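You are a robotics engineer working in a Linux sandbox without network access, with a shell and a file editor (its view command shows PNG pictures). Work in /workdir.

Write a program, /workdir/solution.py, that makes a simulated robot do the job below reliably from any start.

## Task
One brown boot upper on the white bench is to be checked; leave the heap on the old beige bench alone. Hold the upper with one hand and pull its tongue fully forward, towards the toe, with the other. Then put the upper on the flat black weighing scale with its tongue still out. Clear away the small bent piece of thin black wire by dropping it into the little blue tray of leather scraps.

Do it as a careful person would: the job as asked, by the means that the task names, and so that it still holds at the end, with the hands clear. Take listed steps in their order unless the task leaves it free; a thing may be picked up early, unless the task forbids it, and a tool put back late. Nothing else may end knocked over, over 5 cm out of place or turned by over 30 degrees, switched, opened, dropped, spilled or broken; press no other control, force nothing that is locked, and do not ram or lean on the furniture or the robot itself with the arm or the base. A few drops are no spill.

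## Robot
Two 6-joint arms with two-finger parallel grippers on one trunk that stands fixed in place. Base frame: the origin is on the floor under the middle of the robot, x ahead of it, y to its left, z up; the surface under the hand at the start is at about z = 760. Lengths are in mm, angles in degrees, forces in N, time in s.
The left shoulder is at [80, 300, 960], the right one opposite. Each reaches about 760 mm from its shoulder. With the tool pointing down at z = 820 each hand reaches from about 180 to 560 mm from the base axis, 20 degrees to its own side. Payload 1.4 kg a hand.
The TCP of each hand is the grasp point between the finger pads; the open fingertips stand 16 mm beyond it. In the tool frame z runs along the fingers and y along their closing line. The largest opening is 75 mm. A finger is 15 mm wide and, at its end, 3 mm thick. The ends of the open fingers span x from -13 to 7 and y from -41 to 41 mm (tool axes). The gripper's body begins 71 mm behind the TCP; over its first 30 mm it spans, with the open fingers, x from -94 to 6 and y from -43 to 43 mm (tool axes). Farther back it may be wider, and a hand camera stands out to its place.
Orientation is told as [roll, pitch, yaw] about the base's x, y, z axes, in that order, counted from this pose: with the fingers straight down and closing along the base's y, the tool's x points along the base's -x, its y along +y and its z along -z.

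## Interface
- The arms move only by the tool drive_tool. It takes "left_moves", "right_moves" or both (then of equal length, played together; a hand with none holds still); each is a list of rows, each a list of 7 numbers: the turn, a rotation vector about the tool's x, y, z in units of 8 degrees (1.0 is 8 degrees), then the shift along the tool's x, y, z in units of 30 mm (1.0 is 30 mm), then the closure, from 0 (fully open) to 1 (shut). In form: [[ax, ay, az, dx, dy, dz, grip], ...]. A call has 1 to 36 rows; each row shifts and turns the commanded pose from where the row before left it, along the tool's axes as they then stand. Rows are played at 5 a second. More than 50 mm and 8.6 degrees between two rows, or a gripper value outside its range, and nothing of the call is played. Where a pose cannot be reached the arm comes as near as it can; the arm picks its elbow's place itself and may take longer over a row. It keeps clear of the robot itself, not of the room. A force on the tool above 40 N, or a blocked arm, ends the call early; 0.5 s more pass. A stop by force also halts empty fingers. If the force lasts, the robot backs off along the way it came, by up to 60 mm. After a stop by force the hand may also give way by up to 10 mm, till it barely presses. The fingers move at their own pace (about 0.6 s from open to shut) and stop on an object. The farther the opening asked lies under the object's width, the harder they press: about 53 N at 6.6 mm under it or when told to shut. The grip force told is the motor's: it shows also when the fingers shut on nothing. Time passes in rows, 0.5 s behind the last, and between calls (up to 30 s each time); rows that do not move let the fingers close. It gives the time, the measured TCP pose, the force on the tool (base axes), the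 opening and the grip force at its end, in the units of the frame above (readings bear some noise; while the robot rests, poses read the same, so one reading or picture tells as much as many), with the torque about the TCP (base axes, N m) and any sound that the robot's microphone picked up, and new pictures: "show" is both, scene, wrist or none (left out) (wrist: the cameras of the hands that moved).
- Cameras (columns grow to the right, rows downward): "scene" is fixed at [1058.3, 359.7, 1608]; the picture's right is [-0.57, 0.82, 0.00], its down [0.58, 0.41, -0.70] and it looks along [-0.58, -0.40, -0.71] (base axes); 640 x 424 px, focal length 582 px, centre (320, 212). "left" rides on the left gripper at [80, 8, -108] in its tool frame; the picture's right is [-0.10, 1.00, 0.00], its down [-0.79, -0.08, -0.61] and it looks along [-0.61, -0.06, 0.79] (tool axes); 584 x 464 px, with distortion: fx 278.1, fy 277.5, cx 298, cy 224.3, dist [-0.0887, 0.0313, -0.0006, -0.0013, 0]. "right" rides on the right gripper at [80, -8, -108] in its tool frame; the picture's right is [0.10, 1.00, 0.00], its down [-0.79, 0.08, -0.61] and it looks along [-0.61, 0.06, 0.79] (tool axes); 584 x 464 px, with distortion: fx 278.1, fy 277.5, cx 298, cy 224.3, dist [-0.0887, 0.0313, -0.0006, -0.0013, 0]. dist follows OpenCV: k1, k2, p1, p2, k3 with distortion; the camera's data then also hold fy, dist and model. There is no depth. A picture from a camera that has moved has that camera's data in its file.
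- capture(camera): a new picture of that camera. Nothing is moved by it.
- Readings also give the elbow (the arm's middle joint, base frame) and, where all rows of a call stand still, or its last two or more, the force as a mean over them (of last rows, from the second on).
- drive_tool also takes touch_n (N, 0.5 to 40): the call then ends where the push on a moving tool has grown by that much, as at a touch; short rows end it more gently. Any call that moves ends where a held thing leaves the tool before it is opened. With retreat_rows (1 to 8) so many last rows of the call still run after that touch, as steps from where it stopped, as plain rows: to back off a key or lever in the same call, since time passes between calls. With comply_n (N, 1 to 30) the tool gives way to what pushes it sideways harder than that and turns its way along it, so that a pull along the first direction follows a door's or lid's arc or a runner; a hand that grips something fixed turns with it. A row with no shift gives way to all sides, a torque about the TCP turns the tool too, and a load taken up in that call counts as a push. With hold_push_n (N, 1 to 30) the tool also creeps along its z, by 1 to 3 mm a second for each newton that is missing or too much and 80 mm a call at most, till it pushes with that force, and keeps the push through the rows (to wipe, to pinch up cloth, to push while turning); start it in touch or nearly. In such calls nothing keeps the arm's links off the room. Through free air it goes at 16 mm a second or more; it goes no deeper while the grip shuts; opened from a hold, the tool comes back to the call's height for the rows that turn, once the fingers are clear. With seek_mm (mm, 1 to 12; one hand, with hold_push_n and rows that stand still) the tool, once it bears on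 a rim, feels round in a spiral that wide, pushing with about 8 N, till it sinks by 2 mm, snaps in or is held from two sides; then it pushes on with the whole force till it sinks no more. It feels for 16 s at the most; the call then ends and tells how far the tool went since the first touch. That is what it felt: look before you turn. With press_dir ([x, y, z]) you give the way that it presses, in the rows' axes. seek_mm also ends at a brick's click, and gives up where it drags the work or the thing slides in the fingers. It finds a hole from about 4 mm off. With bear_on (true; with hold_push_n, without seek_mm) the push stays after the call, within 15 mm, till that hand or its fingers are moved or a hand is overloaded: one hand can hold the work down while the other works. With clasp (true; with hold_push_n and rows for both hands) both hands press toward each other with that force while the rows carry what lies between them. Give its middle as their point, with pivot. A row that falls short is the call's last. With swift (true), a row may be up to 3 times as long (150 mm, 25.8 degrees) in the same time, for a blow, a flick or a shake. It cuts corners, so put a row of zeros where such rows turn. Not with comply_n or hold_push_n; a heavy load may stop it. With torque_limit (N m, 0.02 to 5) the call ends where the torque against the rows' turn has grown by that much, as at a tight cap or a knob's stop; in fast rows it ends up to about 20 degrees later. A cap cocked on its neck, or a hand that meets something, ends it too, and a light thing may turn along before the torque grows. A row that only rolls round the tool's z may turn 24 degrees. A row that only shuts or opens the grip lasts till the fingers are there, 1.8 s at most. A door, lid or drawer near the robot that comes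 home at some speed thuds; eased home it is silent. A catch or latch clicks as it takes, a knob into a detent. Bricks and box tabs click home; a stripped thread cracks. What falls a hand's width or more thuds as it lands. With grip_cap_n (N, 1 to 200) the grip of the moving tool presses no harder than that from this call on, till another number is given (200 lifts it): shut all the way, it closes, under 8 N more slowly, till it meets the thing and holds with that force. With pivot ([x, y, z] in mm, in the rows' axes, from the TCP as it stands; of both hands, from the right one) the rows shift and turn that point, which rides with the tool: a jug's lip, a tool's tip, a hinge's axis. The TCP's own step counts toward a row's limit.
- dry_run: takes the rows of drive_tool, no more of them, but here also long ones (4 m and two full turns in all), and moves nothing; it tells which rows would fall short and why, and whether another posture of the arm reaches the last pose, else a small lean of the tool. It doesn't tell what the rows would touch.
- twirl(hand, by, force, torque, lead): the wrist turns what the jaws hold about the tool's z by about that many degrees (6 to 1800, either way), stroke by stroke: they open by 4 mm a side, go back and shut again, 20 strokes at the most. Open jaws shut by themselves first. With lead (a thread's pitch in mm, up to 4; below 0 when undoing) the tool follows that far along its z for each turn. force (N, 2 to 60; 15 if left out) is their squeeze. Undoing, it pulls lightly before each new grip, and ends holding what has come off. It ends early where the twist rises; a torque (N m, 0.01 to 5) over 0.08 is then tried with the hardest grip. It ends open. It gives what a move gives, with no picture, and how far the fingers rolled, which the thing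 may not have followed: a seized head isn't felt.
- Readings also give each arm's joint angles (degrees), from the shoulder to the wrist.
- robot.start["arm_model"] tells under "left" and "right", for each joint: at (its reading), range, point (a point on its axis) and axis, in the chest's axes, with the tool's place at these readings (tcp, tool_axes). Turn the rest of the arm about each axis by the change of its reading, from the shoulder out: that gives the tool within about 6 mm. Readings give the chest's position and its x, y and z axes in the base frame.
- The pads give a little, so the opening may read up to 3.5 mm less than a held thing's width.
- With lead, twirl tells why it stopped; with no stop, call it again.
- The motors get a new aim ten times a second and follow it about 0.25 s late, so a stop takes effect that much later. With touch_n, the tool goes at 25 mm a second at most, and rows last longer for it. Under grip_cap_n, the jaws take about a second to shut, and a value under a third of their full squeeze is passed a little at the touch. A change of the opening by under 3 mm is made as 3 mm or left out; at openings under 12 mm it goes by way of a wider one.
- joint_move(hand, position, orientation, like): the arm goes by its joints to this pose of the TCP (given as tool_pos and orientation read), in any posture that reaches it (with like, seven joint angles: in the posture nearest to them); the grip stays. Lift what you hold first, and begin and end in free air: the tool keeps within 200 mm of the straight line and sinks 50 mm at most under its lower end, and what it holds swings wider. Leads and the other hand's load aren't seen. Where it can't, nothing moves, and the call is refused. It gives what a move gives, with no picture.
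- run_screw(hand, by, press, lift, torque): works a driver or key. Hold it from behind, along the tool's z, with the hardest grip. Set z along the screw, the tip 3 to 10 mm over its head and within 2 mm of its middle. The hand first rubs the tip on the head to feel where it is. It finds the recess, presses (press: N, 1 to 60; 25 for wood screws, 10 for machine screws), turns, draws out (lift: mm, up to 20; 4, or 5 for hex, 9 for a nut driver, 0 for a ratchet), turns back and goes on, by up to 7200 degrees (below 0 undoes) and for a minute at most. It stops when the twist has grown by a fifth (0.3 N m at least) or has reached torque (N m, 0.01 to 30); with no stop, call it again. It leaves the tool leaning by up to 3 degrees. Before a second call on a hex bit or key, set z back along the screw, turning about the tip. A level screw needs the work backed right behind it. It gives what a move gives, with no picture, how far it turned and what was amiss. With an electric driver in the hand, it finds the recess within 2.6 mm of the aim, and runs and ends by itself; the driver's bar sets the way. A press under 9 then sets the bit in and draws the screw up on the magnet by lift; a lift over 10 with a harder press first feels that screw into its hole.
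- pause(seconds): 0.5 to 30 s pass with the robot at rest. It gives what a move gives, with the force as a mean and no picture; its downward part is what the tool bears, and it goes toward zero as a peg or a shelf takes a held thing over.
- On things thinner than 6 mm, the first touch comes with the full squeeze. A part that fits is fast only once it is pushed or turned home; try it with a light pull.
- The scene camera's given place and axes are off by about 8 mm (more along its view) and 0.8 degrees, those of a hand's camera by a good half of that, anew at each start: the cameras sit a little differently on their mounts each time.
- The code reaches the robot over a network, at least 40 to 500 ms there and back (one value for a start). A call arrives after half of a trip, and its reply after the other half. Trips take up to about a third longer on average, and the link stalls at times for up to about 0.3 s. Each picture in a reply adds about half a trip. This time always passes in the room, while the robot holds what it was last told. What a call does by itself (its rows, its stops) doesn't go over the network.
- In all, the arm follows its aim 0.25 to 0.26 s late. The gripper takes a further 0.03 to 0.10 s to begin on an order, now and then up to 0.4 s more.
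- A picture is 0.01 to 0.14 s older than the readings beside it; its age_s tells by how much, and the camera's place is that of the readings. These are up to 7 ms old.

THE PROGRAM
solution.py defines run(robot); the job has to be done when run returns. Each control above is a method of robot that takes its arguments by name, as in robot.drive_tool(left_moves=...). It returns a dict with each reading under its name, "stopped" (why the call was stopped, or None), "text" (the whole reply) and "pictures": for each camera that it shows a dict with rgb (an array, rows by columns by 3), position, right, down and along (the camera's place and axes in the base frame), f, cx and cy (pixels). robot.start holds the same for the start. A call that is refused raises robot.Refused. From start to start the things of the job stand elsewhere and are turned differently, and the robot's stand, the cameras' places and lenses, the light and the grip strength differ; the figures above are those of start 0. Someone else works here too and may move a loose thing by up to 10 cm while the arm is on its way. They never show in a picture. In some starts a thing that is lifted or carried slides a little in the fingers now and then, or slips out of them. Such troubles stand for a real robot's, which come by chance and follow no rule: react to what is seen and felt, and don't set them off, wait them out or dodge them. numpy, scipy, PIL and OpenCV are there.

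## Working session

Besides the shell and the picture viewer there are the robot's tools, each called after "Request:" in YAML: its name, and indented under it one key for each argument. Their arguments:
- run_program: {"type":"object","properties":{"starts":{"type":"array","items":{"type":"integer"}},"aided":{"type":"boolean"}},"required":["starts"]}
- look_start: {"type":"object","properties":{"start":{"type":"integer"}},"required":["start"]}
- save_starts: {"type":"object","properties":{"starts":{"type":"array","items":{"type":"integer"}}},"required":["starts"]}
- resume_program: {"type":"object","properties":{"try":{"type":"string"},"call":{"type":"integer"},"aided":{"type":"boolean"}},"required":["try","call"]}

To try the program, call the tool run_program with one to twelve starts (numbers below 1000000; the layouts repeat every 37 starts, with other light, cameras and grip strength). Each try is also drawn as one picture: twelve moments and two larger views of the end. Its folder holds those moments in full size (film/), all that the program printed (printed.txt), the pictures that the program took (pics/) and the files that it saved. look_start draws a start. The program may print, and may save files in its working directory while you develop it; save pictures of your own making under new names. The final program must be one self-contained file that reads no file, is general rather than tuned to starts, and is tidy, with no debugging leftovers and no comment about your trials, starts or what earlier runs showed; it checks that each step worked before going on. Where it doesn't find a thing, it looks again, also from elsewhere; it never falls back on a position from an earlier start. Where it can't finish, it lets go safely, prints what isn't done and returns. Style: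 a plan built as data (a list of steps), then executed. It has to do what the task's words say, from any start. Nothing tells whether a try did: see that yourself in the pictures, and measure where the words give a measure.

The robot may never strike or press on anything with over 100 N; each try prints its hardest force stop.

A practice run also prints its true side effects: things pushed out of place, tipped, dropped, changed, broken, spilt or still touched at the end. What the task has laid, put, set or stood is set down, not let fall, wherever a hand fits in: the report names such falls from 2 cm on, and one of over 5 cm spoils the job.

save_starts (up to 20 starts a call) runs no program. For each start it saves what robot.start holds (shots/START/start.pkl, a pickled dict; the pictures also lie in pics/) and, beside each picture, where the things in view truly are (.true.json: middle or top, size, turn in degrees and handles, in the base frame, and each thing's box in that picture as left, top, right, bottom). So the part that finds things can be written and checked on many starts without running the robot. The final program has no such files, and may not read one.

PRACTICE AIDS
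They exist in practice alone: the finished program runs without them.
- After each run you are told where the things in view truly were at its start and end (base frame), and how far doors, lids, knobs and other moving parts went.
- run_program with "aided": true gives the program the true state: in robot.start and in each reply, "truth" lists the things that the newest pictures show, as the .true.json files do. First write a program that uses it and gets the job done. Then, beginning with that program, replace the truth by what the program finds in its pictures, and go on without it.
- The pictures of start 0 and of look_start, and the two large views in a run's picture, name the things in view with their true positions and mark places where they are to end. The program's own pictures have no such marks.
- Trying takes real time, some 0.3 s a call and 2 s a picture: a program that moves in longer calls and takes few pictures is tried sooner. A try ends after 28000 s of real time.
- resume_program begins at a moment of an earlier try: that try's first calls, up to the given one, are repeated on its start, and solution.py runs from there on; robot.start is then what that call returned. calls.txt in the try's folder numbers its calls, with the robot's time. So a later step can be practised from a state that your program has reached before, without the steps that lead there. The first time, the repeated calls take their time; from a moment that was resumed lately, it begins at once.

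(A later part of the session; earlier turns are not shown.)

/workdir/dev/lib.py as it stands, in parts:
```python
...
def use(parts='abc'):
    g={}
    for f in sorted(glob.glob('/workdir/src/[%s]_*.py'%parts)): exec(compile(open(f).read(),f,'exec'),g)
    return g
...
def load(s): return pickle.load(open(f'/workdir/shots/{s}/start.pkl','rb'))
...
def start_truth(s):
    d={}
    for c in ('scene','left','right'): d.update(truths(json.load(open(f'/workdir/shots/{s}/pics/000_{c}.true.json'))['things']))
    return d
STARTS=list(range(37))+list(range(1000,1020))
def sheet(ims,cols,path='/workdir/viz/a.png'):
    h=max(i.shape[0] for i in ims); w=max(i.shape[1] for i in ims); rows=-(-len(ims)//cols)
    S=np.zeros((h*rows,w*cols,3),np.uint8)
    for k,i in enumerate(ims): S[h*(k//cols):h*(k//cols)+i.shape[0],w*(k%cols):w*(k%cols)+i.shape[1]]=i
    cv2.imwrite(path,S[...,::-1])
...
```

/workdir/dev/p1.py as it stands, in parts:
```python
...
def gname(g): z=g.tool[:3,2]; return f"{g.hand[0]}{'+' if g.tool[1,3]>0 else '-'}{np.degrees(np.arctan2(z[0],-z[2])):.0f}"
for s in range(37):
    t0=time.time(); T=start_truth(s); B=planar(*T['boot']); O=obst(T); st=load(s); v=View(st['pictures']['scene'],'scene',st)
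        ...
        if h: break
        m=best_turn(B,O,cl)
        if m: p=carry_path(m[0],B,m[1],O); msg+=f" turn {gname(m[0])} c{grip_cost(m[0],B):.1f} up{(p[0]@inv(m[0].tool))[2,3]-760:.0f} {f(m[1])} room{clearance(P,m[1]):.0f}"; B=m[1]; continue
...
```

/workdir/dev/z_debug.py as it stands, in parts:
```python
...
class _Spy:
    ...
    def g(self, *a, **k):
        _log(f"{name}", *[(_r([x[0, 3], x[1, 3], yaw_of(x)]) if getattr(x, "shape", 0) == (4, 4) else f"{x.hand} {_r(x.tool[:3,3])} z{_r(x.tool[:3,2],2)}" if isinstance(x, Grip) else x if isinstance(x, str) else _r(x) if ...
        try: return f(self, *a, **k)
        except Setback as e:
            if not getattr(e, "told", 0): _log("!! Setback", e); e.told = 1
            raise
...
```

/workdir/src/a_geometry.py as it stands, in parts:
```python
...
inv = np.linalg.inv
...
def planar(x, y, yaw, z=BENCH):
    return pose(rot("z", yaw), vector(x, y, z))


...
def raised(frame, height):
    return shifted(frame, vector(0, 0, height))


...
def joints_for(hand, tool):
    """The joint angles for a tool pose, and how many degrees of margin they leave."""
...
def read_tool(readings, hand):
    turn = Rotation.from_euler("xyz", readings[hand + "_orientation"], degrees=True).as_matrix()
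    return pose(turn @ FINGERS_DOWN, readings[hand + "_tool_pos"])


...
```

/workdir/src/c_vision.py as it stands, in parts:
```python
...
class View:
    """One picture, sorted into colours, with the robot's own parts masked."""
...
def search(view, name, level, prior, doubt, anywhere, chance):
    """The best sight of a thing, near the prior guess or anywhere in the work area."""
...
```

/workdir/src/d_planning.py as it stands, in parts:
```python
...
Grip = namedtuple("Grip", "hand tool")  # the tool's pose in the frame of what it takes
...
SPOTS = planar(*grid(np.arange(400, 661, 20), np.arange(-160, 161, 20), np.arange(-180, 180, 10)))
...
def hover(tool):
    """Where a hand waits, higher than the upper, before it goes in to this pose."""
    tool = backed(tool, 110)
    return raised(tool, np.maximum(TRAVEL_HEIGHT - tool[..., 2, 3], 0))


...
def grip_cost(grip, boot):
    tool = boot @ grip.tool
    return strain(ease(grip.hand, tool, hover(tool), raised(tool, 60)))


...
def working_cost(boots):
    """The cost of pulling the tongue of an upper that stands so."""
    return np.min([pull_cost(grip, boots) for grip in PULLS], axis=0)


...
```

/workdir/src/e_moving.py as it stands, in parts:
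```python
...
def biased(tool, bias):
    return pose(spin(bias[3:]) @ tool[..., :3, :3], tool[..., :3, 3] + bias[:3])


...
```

View /workdir/viz/a.png

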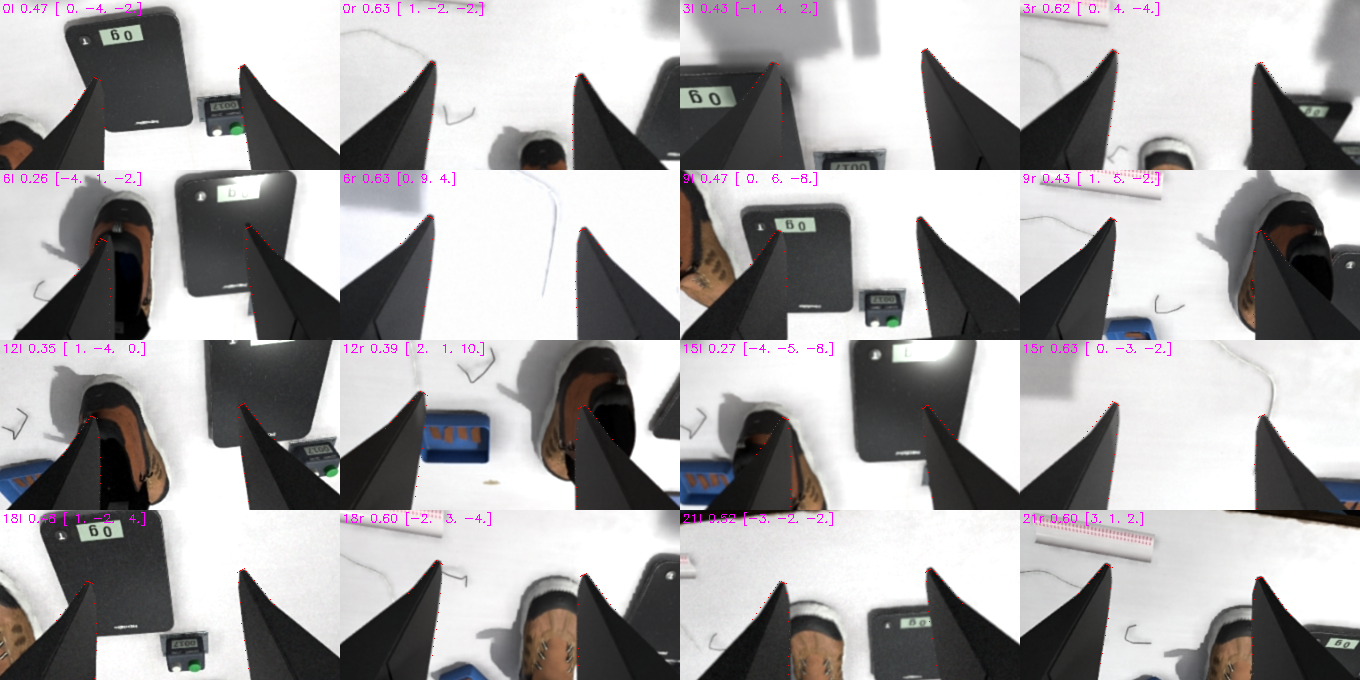

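Request:
run_program:
  starts: [0,12]
  aided: true

```text
start 0: the program ran to its end; ended at 150 s after 87 calls; force stops 0; side effects: none; picture: runs/016_start0/film.png
truly, at the start (base frame, mm): boot upper middle [667.0, -35.0, 827.0], turned 11.0 degrees; boot tongue middle [670.0, -36.0, 869.0], turned to -0.0 degrees (shut 0.0, open 75.0); kitchen scale pan top [490.0, 210.0, 778.0], turned -90.0 degrees; bent wire tie middle [483.0, -210.0, 774.0], turned -95.0 degrees; scrap tray middle [757.0, -260.0, 777.0], turned 109.0 degrees; strip of arrow stickers middle [263.0, -245.0, 764.0], its own corners [[248.0, -156.0, 760.0], [232.0, -330.0, 760.0], [275.0, -334.0, 771.0], [291.0, -159.0, 771.0]], 89% lying open; kitchen scale tare button middle [386.0, 155.0, 779.0], slid to -0.0 (shut 0.0, open 2.0); kitchen scale middle [472.0, 210.0, 769.0], turned -90.0 degrees; zero key middle [560.0, 333.0, 816.0], slid to -0.0 (shut 0.0, open 6.0); count key middle [560.0, 365.0, 816.0], slid to -0.0 (shut 0.0, open 6.0); long white string middle [369.0, -386.0, 761.0]
truly, at the end (base frame, mm): boot upper middle [669.0, -43.0, 827.0], turned 9.0 degrees; boot tongue middle [672.0, -44.0, 869.0], turned to -0.0 degrees (shut 0.0, open 75.0); kitchen scale pan top [490.0, 210.0, 778.0], turned -90.0 degrees; bent wire tie middle [762.0, -271.0, 777.0], turned 162.0 degrees; scrap tray middle [757.0, -260.0, 777.0], turned 109.0 degrees; strip of arrow stickers middle [263.0, -245.0, 764.0], its own corners [[248.0, -156.0, 760.0], [232.0, -330.0, 760.0], [275.0, -334.0, 771.0], [291.0, -159.0, 771.0]], 89% lying open; long white string middle [369.0, -386.0, 761.0]; kitchen scale tare button middle [386.0, 155.0, 779.0], slid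 to -0.0 (shut 0.0, open 2.0); kitchen scale middle [472.0, 210.0, 769.0], turned -90.0 degrees; zero key middle [560.0, 333.0, 816.0], slid to -0.0 (shut 0.0, open 6.0); count key middle [560.0, 365.0, 816.0], slid to -0.0 (shut 0.0, open 6.0); mobile phone middle [344.0, -590.0, 765.0], turned -88.0 degrees; boot upper middle [359.0, -777.0, 915.0], turned -50.0 degrees
truly, parts that move: boot tongue turns from 0 (shut) to 75 (open) degrees: -0 at the start, -0 to -0 on the way, -0 at the end; kitchen scale tare button slides from 0 (shut) to 2 (open) mm: -0 at the start, -0 to -0 on the way, -0 at the end; zero key slides from 0 (shut) to 6 (open) mm: -0 at the start, -0 to -0 on the way, -0 at the end; count key slides from 0 (shut) to 6 (open) mm: -0 at the start, -0 to -0 on the way, -0 at the end
Setback in 'hold the upper': a hand did not get to its place.
Setback in 'hold the upper': the left hand does not see the boot where it was.
Setback in 'stand it where the right hand reaches the tongue': there is no place to work on the upper.
Not done: stand it where the right hand reaches the tongue; pull the tongue fully forward; put the upper on the scale; leave it there with its tongue out.

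start 12: the program ran to its end; ended at 176 s after 108 calls; force stops 1, the hardest at 40 N; side effects: none; picture: runs/016_start12/film.png
truly, at the start (base frame, mm): boot upper middle [494.0, 14.0, 827.0], turned 5.0 degrees; boot tongue middle [497.0, 13.0, 869.0], turned to -0.0 degrees (shut 0.0, open 75.0); kitchen scale pan top [418.0, 246.0, 778.0], turned -90.0 degrees; bent wire tie middle [410.0, -160.0, 774.0], turned -58.0 degrees; scrap tray middle [551.0, -189.0, 777.0], turned -175.0 degrees; kitchen scale tare button middle [314.0, 191.0, 779.0], slid to -0.0 (shut 0.0, open 2.0); strip of arrow stickers middle [263.0, -245.0, 764.0], its own corners [[248.0, -156.0, 760.0], [232.0, -330.0, 760.0], [275.0, -334.0, 771.0], [291.0, -160.0, 771.0]], 89% lying open; kitchen scale middle [400.0, 246.0, 769.0], turned -90.0 degrees; long white string middle [369.0, -386.0, 761.0]; leather offcut middle [541.0, -178.0, 765.0], turned -174.0 degrees; leather offcut middle [546.0, -154.0, 765.0], turned -175.0 degrees; leather offcut middle [551.0, -201.0, 765.0], turned 176.0 degrees; leather offcut middle [546.0, -226.0, 765.0], turned -167.0 degrees; zero key middle [560.0, 333.0, 816.0], slid to -0.0 (shut 0.0, open 6.0)
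truly, at the end (base frame, mm): boot upper middle [494.0, 14.0, 827.0], turned 5.0 degrees; boot tongue middle [497.0, 13.0, 869.0], turned to -0.0 degrees (shut 0.0, open 75.0); kitchen scale pan top [418.0, 246.0, 778.0], turned -90.0 degrees; bent wire tie middle [475.0, -210.0, 792.0], turned 4.0 degrees; scrap tray middle [506.0, -193.0, 777.0], turned -168.0 degrees; long white string middle [362.0, -384.0, 761.0]; strip of arrow stickers middle [263.0, -245.0, 764.0], its own corners [[248.0, -156.0, 760.0], [232.0, -330.0, 760.0], [275.0, -334.0, 771.0], [291.0, -160.0, 771.0]], 89% lying open; kitchen scale tare button middle [314.0, 191.0, 779.0], slid to -0.0 (shut 0.0, open 2.0); kitchen scale middle [400.0, 246.0, 769.0], turned -90.0 degrees; leather offcut middle [505.0, -230.0, 765.0], turned -161.0 degrees; mobile phone middle [344.0, -590.0, 765.0], turned -88.0 degrees; zero key middle [560.0, 333.0, 816.0], slid to -0.0 (shut 0.0, open 6.0); count key middle [560.0, 365.0, 816.0], slid to -0.0 (shut 0.0, open 6.0); leather offcut middle [497.0, -182.0, 765.0], turned -167.0 degrees; leather offcut middle [515.0, -202.0, 765.0], turned 171.0 degrees; leather offcut middle [500.0, -158.0, 765.0], turned -168.0 degrees
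truly, parts that move: boot tongue turns from 0 (shut) to 75 (open) degrees: -0 at the start, -0 to -0 on the way, -0 at the end; kitchen scale tare button slides from 0 (shut) to 2 (open) mm: -0 at the start, -0 to -0 on the way, -0 at the end; zero key slides from 0 (shut) to 6 (open) mm: -0 at the start, -0 to -0 on the way, -0 at the end; count key slides from 0 (shut) to 6 (open) mm: -0 at the start, -0 to -0 on the way, -0 at the end
Setback in 'hold the upper': the left hand does not see the boot where it was.
Setback in 'hold the upper': the left hand does not see the boot where it was.
Setback in 'hold the upper': the left hand does not see the boot where it was.
Setback in 'drop the wire into the tray': a move was stopped (stopped in row 1 (right hand): the force on the tool passed its limit at 40 N (the readings are from after the stop); the commanded pose is now the measured one).
Not done: hold the upper; stand it where the right hand reaches the tongue; pull the tongue fully forward; put the upper on the scale; leave it there with its tongue out.
```

```bash
cd /workdir; cut -c1-170 runs/016_start0/log.txt | head -130
```

```text
survey
  f0 boot/scene q0.80 [664 -56 11 -1] b[-0.0 0.0 -0.0] T[667 -35 11 -0] z0 tilt0  2s
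  f1 scale/scene q0.62 [464 190 180 -0] b[-0.0 0.0 -0.0] T[472 210 769 -90]  2s
  f2 tray/scene q0.78 [751 -287 -71 0] b[0.0 -0.0 0.0] T[757 -260 777 109]  1s
  f3 wire/scene q0.99 [479 -239 -94 -0] b[0.0 0.0 -0.0] T[483 -210 774 -95]  2s
hold_upper
take_upper left [-72 32 115] z[0.90 0.05 -0.44]
   c3 t10 n16 l[500 21 1002][14 -53 1] F[-0 2 0] w75.0 m23   
   c4 t11 n6 l[500 22 1002][14 -53 1] F[1 -2 3] w75.0 m23   
   c5 t12 n6 l[500 22 1002][14 -53 1] F[1 -0 2] w75.0 m23   
!! Setback a hand did not get to its place
recover
   c6 t13 n8 r[256 -133 1036][1 -1 0] F[-1 1 -2] w75.0 m0   
   c7 t16 n14 r[280 -341 1013][0 -10 0] F[2 1 1] w75.0 m13   
   c8 t20 n16 l[280 340 1010][1 -10 0] F[6 -0 3] w75.0 m14   
   c9 t21 n1 l[280 341 1010][0 -10 0] F[3 -1 1] w75.0 m14   
  f4 boot/scene q0.78 [664 -56 11 -1] b[-0.0 0.0 -0.0] T[667 -35 11 -0] z0 tilt0  2s
hold_upper
take_upper left [-72 32 115] z[0.86 0.05 -0.50]
   c11 t27 n19 l[492 -62 979][-1 -59 15] F[-6 9 -2] w75.0 m17   
   c12 t28 n1 l[495 -62 974][0 -60 14] F[-4 7 -1] w75.0 m17   
   c13 t30 n3 l[496 -64 974][-1 -60 15] F[0 1 -0] w40.0 m17 {'grip_cap_n': 200}  
  f5 boot/left q0.72 [668 -29 14 1] b[-8.4 3.0 1.3] T[667 -35 11 -0] z0 tilt0 [0 0 0] 1s
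  f6 boot/scene q0.81 [664 -56 11 -1] b[-0.0 0.0 -0.0] T[667 -35 11 -0] z0 tilt0  1s
   c16 t34 n5 l[528 -35 923][-5 -61 22] F[-2 -0 1] w40.0 m29   
  f7 boot/left q0.63 [668 -28 14 0] b[-2.0 3.6 1.9] T[667 -35 11 -0] z0 tilt0 [-1 -5 -2] 1s
   c18 t37 n6 l[588 -14 877][-8 -60 24] F[-10 7 1] w40.0 m24   
   c19 t38 n1 l[590 -16 876][-9 -60 24] F[-6 4 1] w40.0 m24   
  f8 boot/left q0.42 [671 -33 14 -0] b[-1.7 3.8 2.8] T[667 -35 11 -0] z0 tilt0 [-1 -5 -2] 2s
   c21 t41 n1 l[595 -22 879][-10 -61 26] F[-10 11 1] w40.0 m21   
   c22 t42 n1 l[596 -20 879][-10 -62 26] F[2 -0 0] w40.0 m21   
   c23 t43 n1 l[595 -20 877][-10 -61 26] F[1 -1 0] w40.0 m22   
  f9 boot/left q0.37 [668 -36 13 -0] b[-1.9 4.4 2.8] T[667 -35 11 -0] z0 tilt0 [-1 -5 -2] 2s
!! Setback the left hand does not see the boot where it was
recover
   c25 t48 n11 l[501 -48 955][-5 -60 21] F[2 -2 -2] w40.0 m24   
   c26 t53 n19 l[281 339 1017][-4 -14 1] F[3 -0 3] w40.0 m15   
   c27 t54 n1 l[278 339 1013][-4 -13 1] F[-2 -1 -1] w40.0 m15   
  f10 boot/scene q0.79 [668 -29 11 -1] b[-0.0 0.0 -0.0] T[667 -35 11 -0] z0 tilt0  2s
hold_upper
take_upper left [-72 32 115] z[0.83 0.04 -0.56]
   c29 t60 n18 l[494 -33 974][-7 -56 20] F[-6 9 -2] w40.0 m30   
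   c30 t60 n1 l[504 -37 978][-9 -58 22] F[-5 7 -3] w40.0 m27   
   c31 t62 n3 l[504 -37 978][-9 -58 22] F[-3 3 -1] w40.0 m27 {'grip_cap_n': 200}  
  f11 boot/left q0.72 [668 -26 14 1] b[-1.7 3.8 1.2] T[667 -35 11 -0] z0 tilt0 [-1 -5 -2] 1s
  f12 boot/scene q0.80 [668 -29 11 -1] b[-0.0 0.0 -0.0] T[667 -35 11 -0] z0 tilt0  1s
   c34 t66 n5 l[532 -30 922][-7 -57 24] F[-2 1 1] w40.0 m26   
   c35 t67 n1 l[531 -32 919][-8 -56 23] F[-7 7 -0] w40.0 m26   
  f13 boot/left q0.64 [668 -28 14 0] b[-1.9 3.5 1.6] T[667 -35 11 -0] z0 tilt0 [-1 -5 -2] 1s
   c37 t70 n5 l[589 -12 874][-6 -56 22] F[-9 8 -1] w40.0 m18   
   c38 t71 n1 l[592 -16 877][-7 -56 23] F[-10 9 -1] w40.0 m17   
  f14 boot/left q0.43 [669 -34 13 1] b[-1.1 4.4 2.9] T[667 -35 11 -0] z0 tilt0 [-1 -5 -2] 2s
   c40 t74 n1 l[594 -19 873][-9 -57 24] F[8 -7 -0] w40.0 m19   
   c41 t75 n1 l[592 -19 872][-9 -57 24] F[1 -0 -1] w40.0 m19   
   c42 t76 n1 l[592 -20 871][-9 -57 24] F[-2 3 -1] w40.0 m20   
   c43 t77 n1 l[590 -20 871][-8 -57 23] F[-4 5 -4] w40.0 m20   
   c44 t78 n1 l[592 -20 877][-9 -57 24] F[9 -8 -1] w40.0 m19   
  f15 boot/left q0.46 [669 -35 13 0] b[-2.8 4.5 3.0] T[667 -35 11 -0] z0 tilt0 [-1 -5 -2] 2s
shut_on boot left
   c46 t82 n3 l[592 -18 882][-9 -58 24] F[4 -3 0] w7.8 m19 {'grip_cap_n': 200}  
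  f16 boot/left q0.42 [670 -34 14 1] b[-3.5 9.9 4.5] T[669 -39 10 -0] z-2 tilt7 [-1 -5 -2] 1s
  f17 boot/scene q0.47 [669 -36 10 -11] b[-0.0 0.0 -0.0] T[669 -39 10 -0] z-2 tilt7  2s
present_tongue
!! Setback there is no place to work on the upper
recover
   c49 t88 n8 l[592 -19 881][-8 -58 24] F[-4 2 4] w7.8 m19 {'hold_push_n': 3}  
let_go
   c50 t90 n3 l[594 -22 879][-10 -58 25] F[-5 5 1] w39.8 m19 {'grip_cap_n': 200}  
   c51 t92 n10 l[509 -55 957][-9 -57 24] F[-1 5 -4] w39.8 m21   
   c52 t96 n19 l[280 340 1017][-11 -16 3] F[3 1 3] w39.8 m15   
   c53 t97 n1 l[278 340 1016][-10 -15 2] F[-0 -0 1] w39.8 m15   
  f18 boot/scene q0.80 [671 -33 9 -1] b[-0.0 0.0 -0.0] T[669 -43 9 -0] z0 tilt0  2s
pick_wire
   c55 t103 n16 r[479 -231 979][-7 -8 90] F[-6 -2 -2] w75.0 m13   
   c56 t104 n1 r[480 -230 977][-7 -8 90] F[-6 -2 -1] w75.0 m14   
   c57 t106 n3 r[480 -229 975][-7 -8 90] F[-4 -0 -2] w50.0 m14 {'grip_cap_n': 200}  
  f19 wire/right q0.96 [497 -205 -91 -0] b[3.3 -0.9 1.7] T[483 -210 774 -95] [0 0 0] 1s
   c59 t110 n9 r[498 -220 853][-8 -9 93] F[-0 -0 2] w50.0 m39   
   c60 t110 n1 r[494 -222 846][-8 -8 93] F[1 1 0] w50.0 m39   
   c61 t111 n1 r[494 -223 846][-8 -8 93] F[-5 -1 1] w50.0 m39   
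   c62 t112 n1 r[496 -221 846][-8 -8 94] F[-7 -2 -1] w50.0 m39   
  f20 wire/right q0.92 [492 -205 -92 -2] b[-1.2 0.5 2.8] T[483 -210 774 -95] [-0 -1 -4] 1s
   c64 t115 n3 r[497 -218 816][-9 -8 93] F[-1 -2 1] w50.0 m40   
   c65 t116 n1 r[496 -218 813][-9 -7 93] F[-2 -0 2] w50.0 m40   
  f21 wire/right q0.94 [491 -205 -90 -0] b[-3.0 0.5 2.9] T[483 -210 774 -95] [0 -2 -2] 1s
   c67 t118 n2 r[498 -212 793][-9 -7 94] F[-0 -1 3] w50.0 m40   
   c68 t120 n8 r[500 -212 782][-9 -7 94] F[2 0 5] w50.0 m40 {'hold_push_n': 3}  
shut_on wire right
   c69 t122 n3 r[489 -213 779][-7 -7 94] F[-4 -1 5] w2.8 m40 {'grip_cap_n': 200}  
   c70 t123 n5 r[492 -212 830][-8 -7 94] F[-1 -0 -3] w2.7 m40   
   c71 t124 n2 r[489 -212 850][-7 -7 94] F[-2 -1 -2] w2.7 m39   
drop_wire
  f22 tray/scene q0.78 [757 -256 -71 -0] b[0.0 -0.0 0.0] T[757 -260 777 109]  1s
   c74 t129 n16 r[665 -260 906][-1 -49 5] F[2 0 0] w2.7 m30   
   c75 t130 n2 r[667 -261 893][-1 -48 5] F[-4 -1 2] w2.7 m31   
  f23 tray/right q0.80 [764 -257 -69 -0] b[-9.5 3.6 2.1] T[757 -260 777 109] [0 -2 -2] 0s
   c77 t133 n6 r[750 -260 870][-6 -61 8] F[-8 -2 0] w2.7 m15   
  f24 tray/right q0.87 [754 -258 -70 -0] b[-11.6 3.8 3.5] T[757 -260 777 109] [0 -2 -2] 0s
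   c79 t135 n4 r[748 -261 830][-8 -59 10] F[-14 -1 2] w2.7 m15   
   c80 t136 n1 r[745 -260 823][-8 -58 10] F[5 -1 1] w2.7 m15   
   c81 t137 n3 r[744 -260 819][-8 -58 10] F[3 -0 0] w39.8 m15 {'grip_cap_n': 200}  
   c82 t140 n10 r[666 -260 888][-6 -47 8] F[8 0 -0] w39.8 m30   
  f25 wire/right q0.59 [943 289 -99 1] b[-37.1 2.8 -1.6] T[762 -271 777 162] [-0 -2 -2] 2s
   c84 t145 n10 r[591 -265 988][-6 -47 8] F[4 0 1] w39.8 m45   
   c85 t149 n16 r[278 -338 1027][-4 -14 0] F[4 1 3] w39.8 m14   
   c86 t149 n1 r[278 -340 1023][-4 -14 1] F[-0 2 1] w39.8 m14   
  f26 wire/scene q0.45 [267 -292 113 4] b[-0.0 0.0 0.0] T[762 -271 777 162]  2s
```

```bash
cd /workdir; cat > dev/fs.py <<'EOF'
# fs.py RUN f1,f2,... [cols] : sheet of fit overlays
import sys,cv2,numpy as np
from lib import sheet
ims=[]
for part in sys.argv[1:]:
    if ':' not in part: continue
    run,ks=part.split(':')
    import glob; d=glob.glob(f'/workdir/runs/{run}' if '_' in run else f'/workdir/runs/{run}_*')[0]
    ims+=[cv2.imread(f'{d}/fit_{int(k):03d}.jpg')[...,::-1] for k in ks.split(',')]
sheet(ims,3 if len(ims)>4 else 2)
EOF
cd dev; python fs.py 016_start0:5,7,8,9,16,17; cut -c1-170 ../runs/016_start12/log.txt | grep -v "^   c" | head -70
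```

```text
survey
  f0 boot/scene q0.84 [502 22 4 -3] b[-0.0 -0.0 -0.0] T[494 14 5 -0] z0 tilt0  2s
  f1 scale/scene q0.46 [413 247 180 -0] b[-0.0 -0.0 -0.0] T[400 246 769 -90]  2s
  f2 tray/scene q0.79 [556 -184 -175 -0] b[0.0 -0.0 0.0] T[551 -189 777 -175]  1s
  f3 wire/scene q1.00 [420 -153 -58 2] b[0.0 0.0 0.0] T[410 -160 774 -58]  2s
  f4 scale/left q0.80 [383 233 1 0] b[-7.6 -0.1 -0.8] T[400 246 769 -90] [0 0 0] 1s
hold_upper
take_upper left [-72 32 115] z[0.86 0.05 -0.50]
  f5 boot/left q0.79 [494 14 5 1] b[2.2 2.5 -2.5] T[494 14 5 -0] z0 tilt0 [1 -4 0] 1s
  f6 boot/scene q0.85 [502 22 4 -3] b[-0.0 -0.0 -0.0] T[494 14 5 -0] z0 tilt0  1s
  f7 boot/left q0.63 [495 15 5 1] b[5.6 2.6 -1.1] T[494 14 5 -0] z0 tilt0 [1 -5 0] 1s
  f8 boot/left q0.41 [497 13 4 -0] b[6.2 3.6 0.4] T[494 14 5 -0] z0 tilt0 [1 -5 -0] 2s
!! Setback the left hand does not see the boot where it was
recover
  f9 boot/scene q0.83 [494 14 4 -3] b[-0.0 -0.0 -0.0] T[494 14 5 -0] z0 tilt0  2s
hold_upper
take_upper left [-72 32 115] z[0.90 0.05 -0.44]
  f10 boot/left q0.76 [494 14 5 1] b[4.6 2.5 -2.1] T[494 14 5 -0] z0 tilt0 [1 -5 0] 1s
  f11 boot/scene q0.86 [494 14 4 -3] b[-0.0 -0.0 -0.0] T[494 14 5 -0] z0 tilt0  1s
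  f12 boot/left q0.62 [497 14 5 -0] b[7.5 2.6 -0.1] T[494 14 5 -0] z0 tilt0 [1 -5 0] 1s
  f13 boot/left q0.40 [496 15 5 -5] b[5.0 3.9 0.7] T[494 14 5 -0] z0 tilt0 [1 -5 -0] 2s
!! Setback the left hand does not see the boot where it was
recover
  f14 boot/scene q0.84 [494 14 4 -3] b[-0.0 -0.0 -0.0] T[494 14 5 -0] z0 tilt0  2s
hold_upper
take_upper left [-72 32 115] z[0.83 0.04 -0.56]
  f15 boot/left q0.70 [493 15 5 0] b[6.4 2.4 -1.1] T[494 14 5 -0] z0 tilt0 [1 -5 0] 1s
  f16 boot/scene q0.85 [494 14 4 -3] b[-0.0 -0.0 -0.0] T[494 14 5 -0] z0 tilt0  1s
  f17 boot/left q0.64 [495 15 5 1] b[5.9 2.6 -1.1] T[494 14 5 -0] z0 tilt0 [1 -5 0] 1s
  f18 boot/left q0.42 [497 15 5 3] b[6.0 3.4 0.1] T[494 14 5 -0] z0 tilt0 [1 -5 0] 2s
!! Setback the left hand does not see the boot where it was
recover
  f19 boot/scene q0.85 [493 15 4 -3] b[-0.0 -0.0 -0.0] T[494 14 5 -0] z0 tilt0  1s
pick_wire
  f20 wire/right q0.93 [399 -176 -60 3] b[3.8 0.5 -0.1] T[410 -160 774 -58] [0 0 0] 1s
  f21 wire/right q0.89 [419 -173 -61 3] b[8.1 2.3 -1.9] T[410 -160 774 -58] [3 2 10] 1s
  f22 wire/right q0.88 [420 -171 -61 5] b[9.1 3.6 -2.0] T[410 -160 774 -58] [3 1 10] 2s
  f23 wire/right q0.85 [421 -171 -61 6] b[9.7 4.4 -1.5] T[410 -160 774 -58] [3 1 10] 2s
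shut_on wire right
drop_wire
  f24 tray/scene q0.79 [548 -192 -175 -0] b[0.0 -0.0 0.0] T[551 -189 777 -175]  0s
  f25 tray/right q0.80 [563 -196 -178 0] b[5.3 1.4 -7.9] T[551 -189 777 -175] [3 1 10] 1s
  f26 tray/right q0.88 [520 -197 -178 0] b[34.9 2.3 -9.9] T[551 -189 777 -175] [3 1 10] 1s
!! Setback a move was stopped (stopped in row 1 (right hand): the force on the tool passed its limit at 40 N (the readings are from after the stop); the commanded pose is
recover
  f27 boot/scene q0.83 [493 15 4 -3] b[-0.0 -0.0 -0.0] T[494 14 5 -0] z0 tilt0  1s
drop_wire
  f28 tray/scene q0.78 [541 -193 -170 0] b[0.0 -0.0 0.0] T[544 -190 777 -169]  0s
  f29 tray/right q0.79 [555 -193 -173 0] b[1.0 2.1 -9.1] T[544 -190 777 -169] [3 1 10] 0s
  f30 tray/right q0.88 [513 -199 -173 0] b[35.1 2.6 -10.3] T[544 -190 777 -169] [3 1 10] 0s
  f31 wire/right q0.65 [764 360 -57 8] b[29.0 -1.0 -8.0] T[475 -210 792 4] [3 2 10] 2s
  f32 wire/scene q0.53 [494 327 -61 5] b[-0.0 -0.0 -0.0] T[475 -210 792 4]  2s
```

View /workdir/viz/a.png

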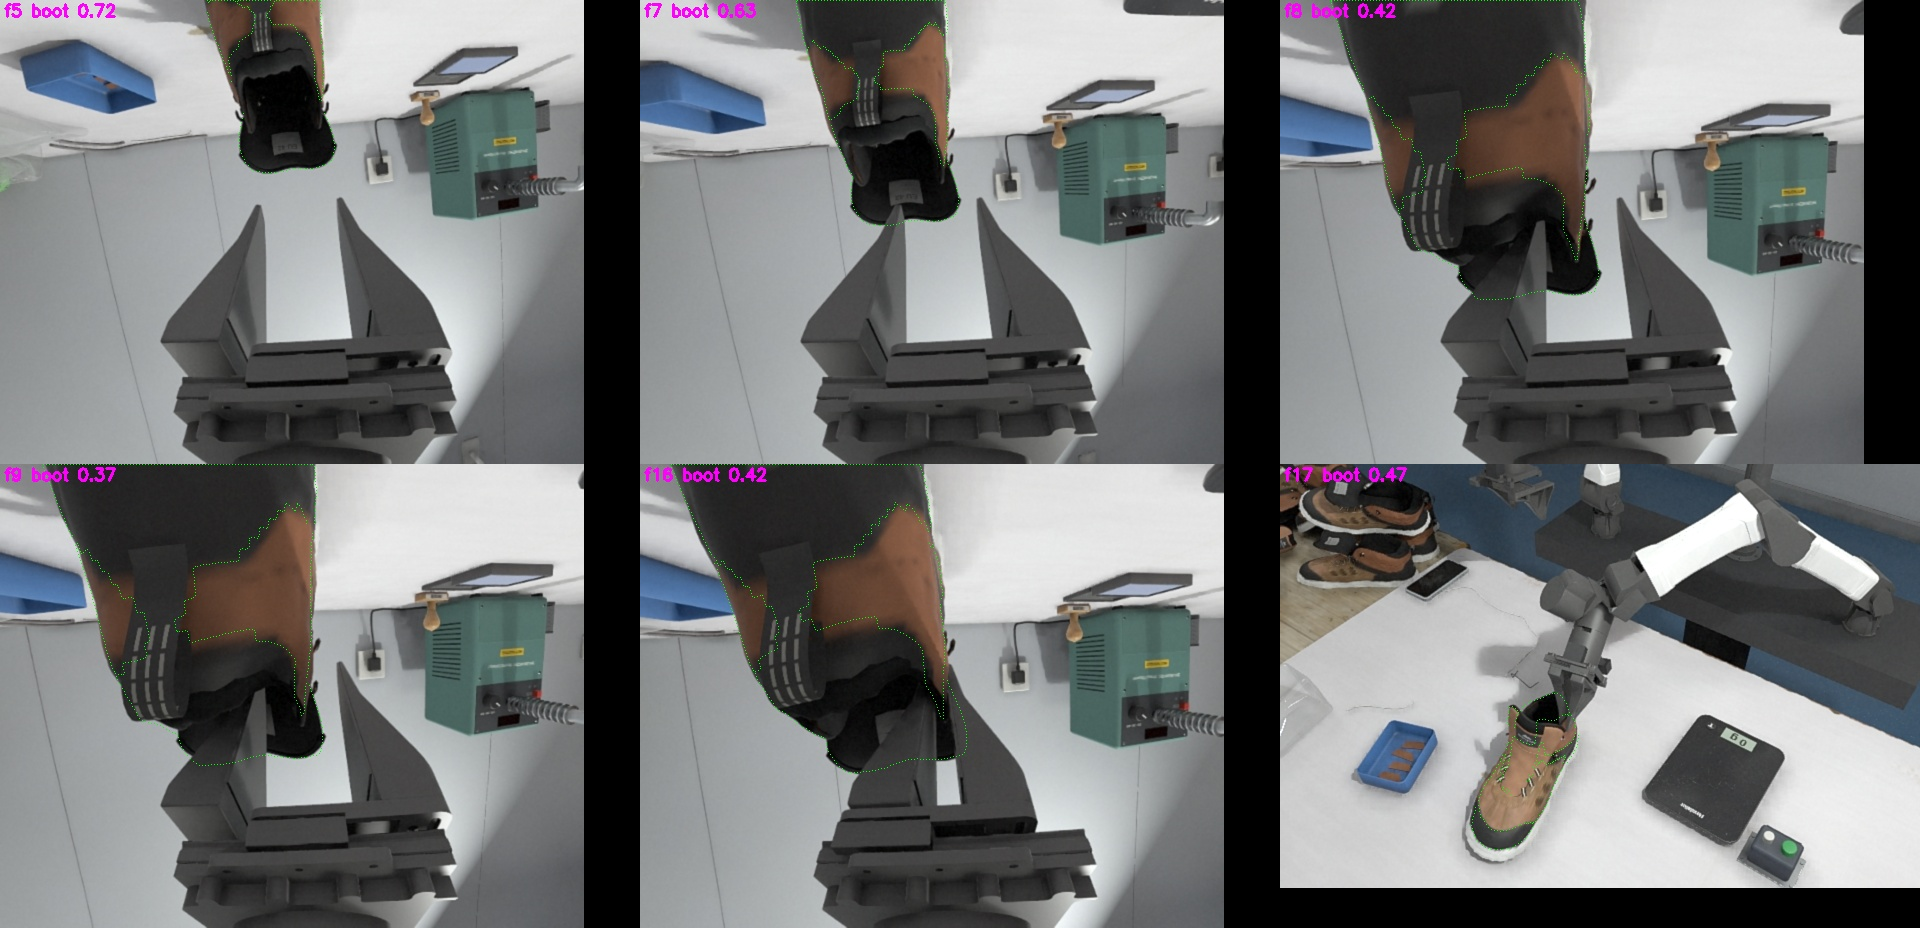

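```bash
cd /workdir/dev; export OMP_NUM_THREADS=1; python fs.py 016_start12:23,25,26,30 016_start0:23,24; grep -A16 "^drop_wire" ../runs/016_start12/log.txt | cut -c1-150 | head -18; sed -i 's/best_turn(B,O,cl)/best_turn(TURNS,B,O,cl)/' p1.py; sed -i 's/for s in range(37):/for s in (map(int,sys.argv[1:]) if sys.argv[1:] else range(37)):/' p1.py; python p1.py 0 12
```

```text
drop_wire
  f24 tray/scene q0.79 [548 -192 -175 -0] b[0.0 -0.0 0.0] T[551 -189 777 -175]  0s
   c73 t126 n16 r[504 -199 916][-4 -18 13] F[-4 0 -1] w2.6 m34   
   c74 t127 n1 r[506 -200 909][-4 -18 14] F[-2 1 -0] w2.6 m33   
  f25 tray/right q0.80 [563 -196 -178 0] b[5.3 1.4 -7.9] T[551 -189 777 -175] [3 1 10] 1s
   c76 t130 n6 r[556 -197 842][0 -7 12] F[2 -0 -1] w2.6 m-0   
  f26 tray/right q0.88 [520 -197 -178 0] b[34.9 2.3 -9.9] T[551 -189 777 -175] [3 1 10] 1s
   c78 t133 n6 r[530 -199 787][0 -3 12] F[-10 -3 2] w2.6 m10   
   c79 t134 n2 r[516 -199 796][-0 0 13] F[-10 -2 9] w2.6 m9   
   c80 t135 n2 r[515 -199 795][-0 0 13] F[2 0 16] w2.6 m10   
   c81 t136 n2 r[518 -198 793][-0 -0 13] F[-4 -2 19] w2.6 m10   
   c82 t137 n2 r[522 -198 786][-1 -1 13] F[-2 -2 25] w2.9 m10   
   c83 t138 n1 r[522 -197 786][-1 -1 13] F[-0 -1 26] w2.9 m9   
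   c84 t139 n3 r[519 -193 786][0 0 12] F[-3 0 2] w24.9 m8 {'grip_cap_n': 200} stopped in row 1 (right hand): the force on the tool passed its limit at
!! Setback a move was stopped (stopped in row 1 (right hand): the force on the tool passed its limit at 40 N (the readings are from after the stop); t
recover
   c85 t140 n3 r[522 -193 786][0 -1 12] F[3 0 1] w44.7 m8 {'grip_cap_n': 200}  
--
0 (667,-35,11) hold l+60 c0.0 work (620,-60,-50) c0.0 room48 up26 c0.0 | wire t10 sl6 sk4 m43 drop t55 h40 sh6 m10 0.4s
12 (494,14,5) hold l+60 c0.0 work (480,20,-20) c0.0 room53 up26 c0.2 | wire t20 sl3 sk0 m45 drop t15 h34 sh0 m23 0.4s
```

View /workdir/viz/a.png

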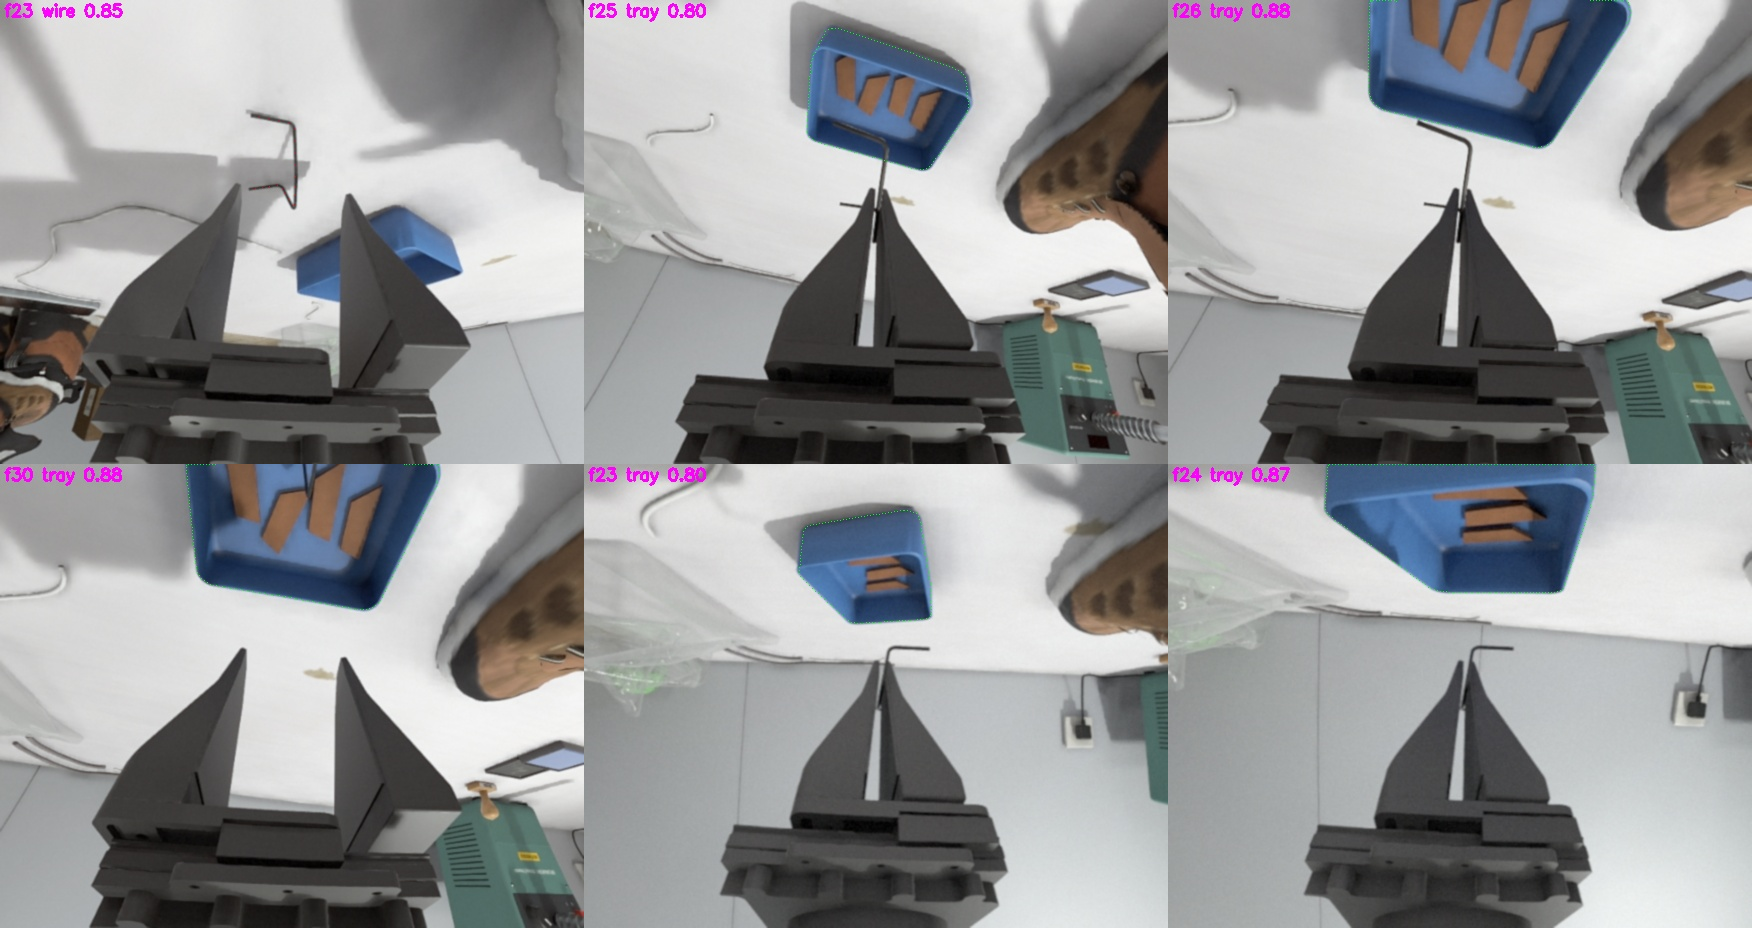

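```bash
cd /workdir/dev; export OMP_NUM_THREADS=1; cat > dbg1.py <<'EOF'
from lib import *
globals().update(use('abcdefg'))
F=pickle.load(open('/workdir/runs/016_start0/fits.pkl','rb')); f=F[16]
tool=biased(read_tool(f['readings'],'left'),f['guess'][4:]); B=planar(*f['guess'][:3]); g=Grip('left',inv(B)@tool)
print(g.tool*[10,10,10,1]); print(joints_for('left',tool),joints_for('left',hover(tool)),joints_for('left',raised(tool,60)),grip_cost(g,B),np.isfinite(grip_cost(g,SPOTS)).sum())
print(f['guess'],joints_for('left',read_tool(f['readings'],'left')))
print((grip_cost(g,SPOTS)+working_cost(SPOTS)).min())
EOF
python dbg1.py
```

```text
[[ -5.5  -0.4   8.3 -72. ]
 [  0.7   9.9   0.9  33.9]
 [ -8.3   1.1  -5.4 118.6]
 [  0.    0.    0.    1. ]]
(array([ 40.5,  67.4,  35.7,  40.2, 137.2,  37. ]), np.float64(4.6817741002009825)) (array([ 49.4,  58.1,  30.1,  63.8, 141.9,  48.6]), np.float64(2.614361780470574)) (array([ 40.5,  71.6,  13.8,  57.8, 137.2,  37. ]), np.float64(-3.1881389854538043)) inf 2565
[670.2 -34.   14.    0.5  -0.   -0.   -3.5   9.9   4.5  -0. ] (array([ 39.5,  56.1,  58.5,  21. , 132.9,  40.2]), np.float64(19.405859025135328))
0.0
```

```bash
cd /workdir/dev; export OMP_NUM_THREADS=1; cat > t2.py <<'EOF'
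from lib import *
globals().update(use('abc'))
rng=np.random.default_rng(0); R=[]
for s in STARTS:
    st=load(s); T=start_truth(s); v=View(st['pictures']['right'],'right',st); o={}
    for n in ('boot','tray'):
        x=search(v,n,760.,np.r_[T[n],np.zeros(7)],np.array([30,30,6,1,.01,.01,15,3,3,.01]),False,rng); o[n]=x
    if o['boot'].quality>.6 and o['tray'].quality>.6:
        R.append(np.r_[s,T['tray'],o['boot'].guess[6:9],o['tray'].guess[6:9]-o['boot'].guess[6:9]]); print(R[-1])
R=np.array(R); print(R[:,4:].mean(0),R[:,4:].std(0))
EOF
python t2.py | tail -32; grep -h -A12 '"scrap tray"' ../shots/12/pics/000_scene.true.json | tr -d ' \n' | cut -c1-400
```

```text
[   5.   502.  -171.     3.     2.1   -0.7   -1.7    0.3    1.4    1.4]
[  12.   551.  -189.  -175.     1.9    2.2   -2.2   10.3   -0.8   -1.6]
[  13.   759.  -318.   171.     4.3    0.2   -0.8   -1.1    0.2   -1.9]
[  19.   646.  -179.  -119.    -4.    -0.9    2.2    2.4   -0.4   -0.8]
[  26.   709.  -209.   172.    -2.4   -0.8    0.2    1.2   -0.1    0.1]
[  29.   702.  -211.    98.    -3.2    0.3    1.4   -1.6    0.9   -0. ]
[  30.   639.  -183.   162.    -3.4   -0.7    0.8    3.1    0.1   -1.2]
[  32.   720.  -246.   -13.     6.8    1.7   -1.4   -0.6   -1.    -2.4]
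[  34.   498.  -156.   -84.    -2.9    0.     1.1    1.5    0.1   -1.7]
[1010.   785.  -190.   148.    -1.9    0.6    0.3    2.7   -0.2   -1.2]
[1011.   551.  -189.  -175.     5.9    2.7   -3.1    8.3   -1.3   -1.5]
[ 0.3  0.4 -0.3  2.4 -0.1 -1. ] [3.8 1.2 1.6 3.6 0.8 1. ]
{"time_s":0.0,"things":[{"name":"bootupper","centre":[494.0,14.0,827.0],"size":[295.0,119.0,134.0],"yaw":5.0,"tilt":0,"foot_top_z":[760.0,894.0],"box":[289,206,389,357]},{"name":"boottongue","centre":[497.0,13.0,869.0],"handles":[[488.0,11.0,910.0]],"moves":"turns","axis":[-0.08,1.0,0.0],"pivot":[535.0,16.0,822.0],"now":-0.0,"shut_open":[0.0,75.0],"box":[300,221,355,303]},{"name":"kitchenscalepan"
```

```bash
cd /workdir/dev; python - <<'EOF'
from lib import *
from collections import Counter
C={}
for s in range(37):
    for c in ('scene','left','right'):
        for t in json.load(open(f'/workdir/shots/{s}/pics/000_{c}.true.json'))['things']:
            if t['name'] in ('scrap tray','bent wire tie','kitchen scale','boot upper') and 'size' in t and t['centre'][1]>-450: C.setdefault(t['name'],{})[s]=tuple(t['size'])
for n in C: print(n,Counter(C[n].values()))
print({s:tuple(start_truth(s)['tray'][:2]) for s in ()})
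for s in range(37):
    T=start_truth(s); z=[t for t in json.load(open(f'/workdir/shots/{s}/pics/000_scene.true.json'))['things'] if t['name']=='zero key']
    print(s,T['scale'][:2],z[0]['centre'][:2] if z else None,T['tray'][:2],end=' | ' if s%3<2 else '\n')
EOF
```

```text
boot upper Counter({(295.0, 119.0, 134.0): 37})
bent wire tie Counter({(59.0, 28.0, 27.0): 37})
scrap tray Counter({(90.0, 120.0, 35.0): 37})
kitchen scale Counter({(170.0, 220.0, 18.0): 36})
{}
0 [472. 210.] [560.0, 333.0] [ 757. -260.] | 1 [557. 260.] None [ 806. -143.] | 2 [500. 263.] None [ 812. -110.]
3 [566. 160.] [610.0, 283.0] [ 782. -279.] | 4 [500. 305.] None [ 710. -224.] | 5 [400. 256.] None [ 502. -171.]
6 [450. 271.] [610.0, 333.0] [652. -94.] | 7 [529. 210.] [510.0, 333.0] [ 800. -252.] | 8 [518. 160.] [560.0, 283.0] [ 803. -272.]
9 [516. 210.] [610.0, 333.0] [ 666. -216.] | 10 [400. 255.] [560.0, 333.0] [ 684. -152.] | 11 [537. 210.] [560.0, 333.0] [ 785. -190.]
12 [400. 246.] [560.0, 333.0] [ 551. -189.] | 13 [531. 160.] [660.0, 283.0] [ 759. -318.] | 14 [479. 160.] [560.0, 283.0] [ 596. -264.]
15 [450. 319.] [610.0, 383.0] [597. -63.] | 16 [451. 210.] [560.0, 333.0] [ 706. -246.] | 17 [515. 210.] [510.0, 333.0] [ 823. -198.]
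18 [450. 201.] [610.0, 283.0] [ 694. -167.] | 19 [533. 260.] None [ 646. -179.] | 20 [557. 210.] [610.0, 333.0] [ 699. -246.]
21 [606. 210.] None [ 758. -154.] | 22 [555. 210.] [560.0, 333.0] [ 778. -244.] | 23 [559. 210.] [660.0, 333.0] [ 833. -226.]
24 [530. 210.] [510.0, 333.0] [ 795. -244.] | 25 [497. 210.] [510.0, 333.0] [ 766. -283.] | 26 [516. 210.] [610.0, 333.0] [ 709. -209.]
27 [492. 260.] None [ 623. -192.] | 28 [496. 260.] [610.0, 383.0] [ 659. -231.] | 29 [572. 160.] [610.0, 283.0] [ 702. -211.]
30 [523. 210.] [560.0, 333.0] [ 639. -183.] | 31 [574. 210.] [610.0, 333.0] [ 828. -282.] | 32 [495. 210.] [510.0, 333.0] [ 720. -246.]
33 [524. 210.] None [ 681. -237.] | 34 [456. 210.] [560.0, 333.0] [ 498. -156.] | 35 [523. 210.] [560.0, 333.0] [ 588. -258.]
36 [450. 221.] [610.0, 283.0] [ 726. -269.] | 
```

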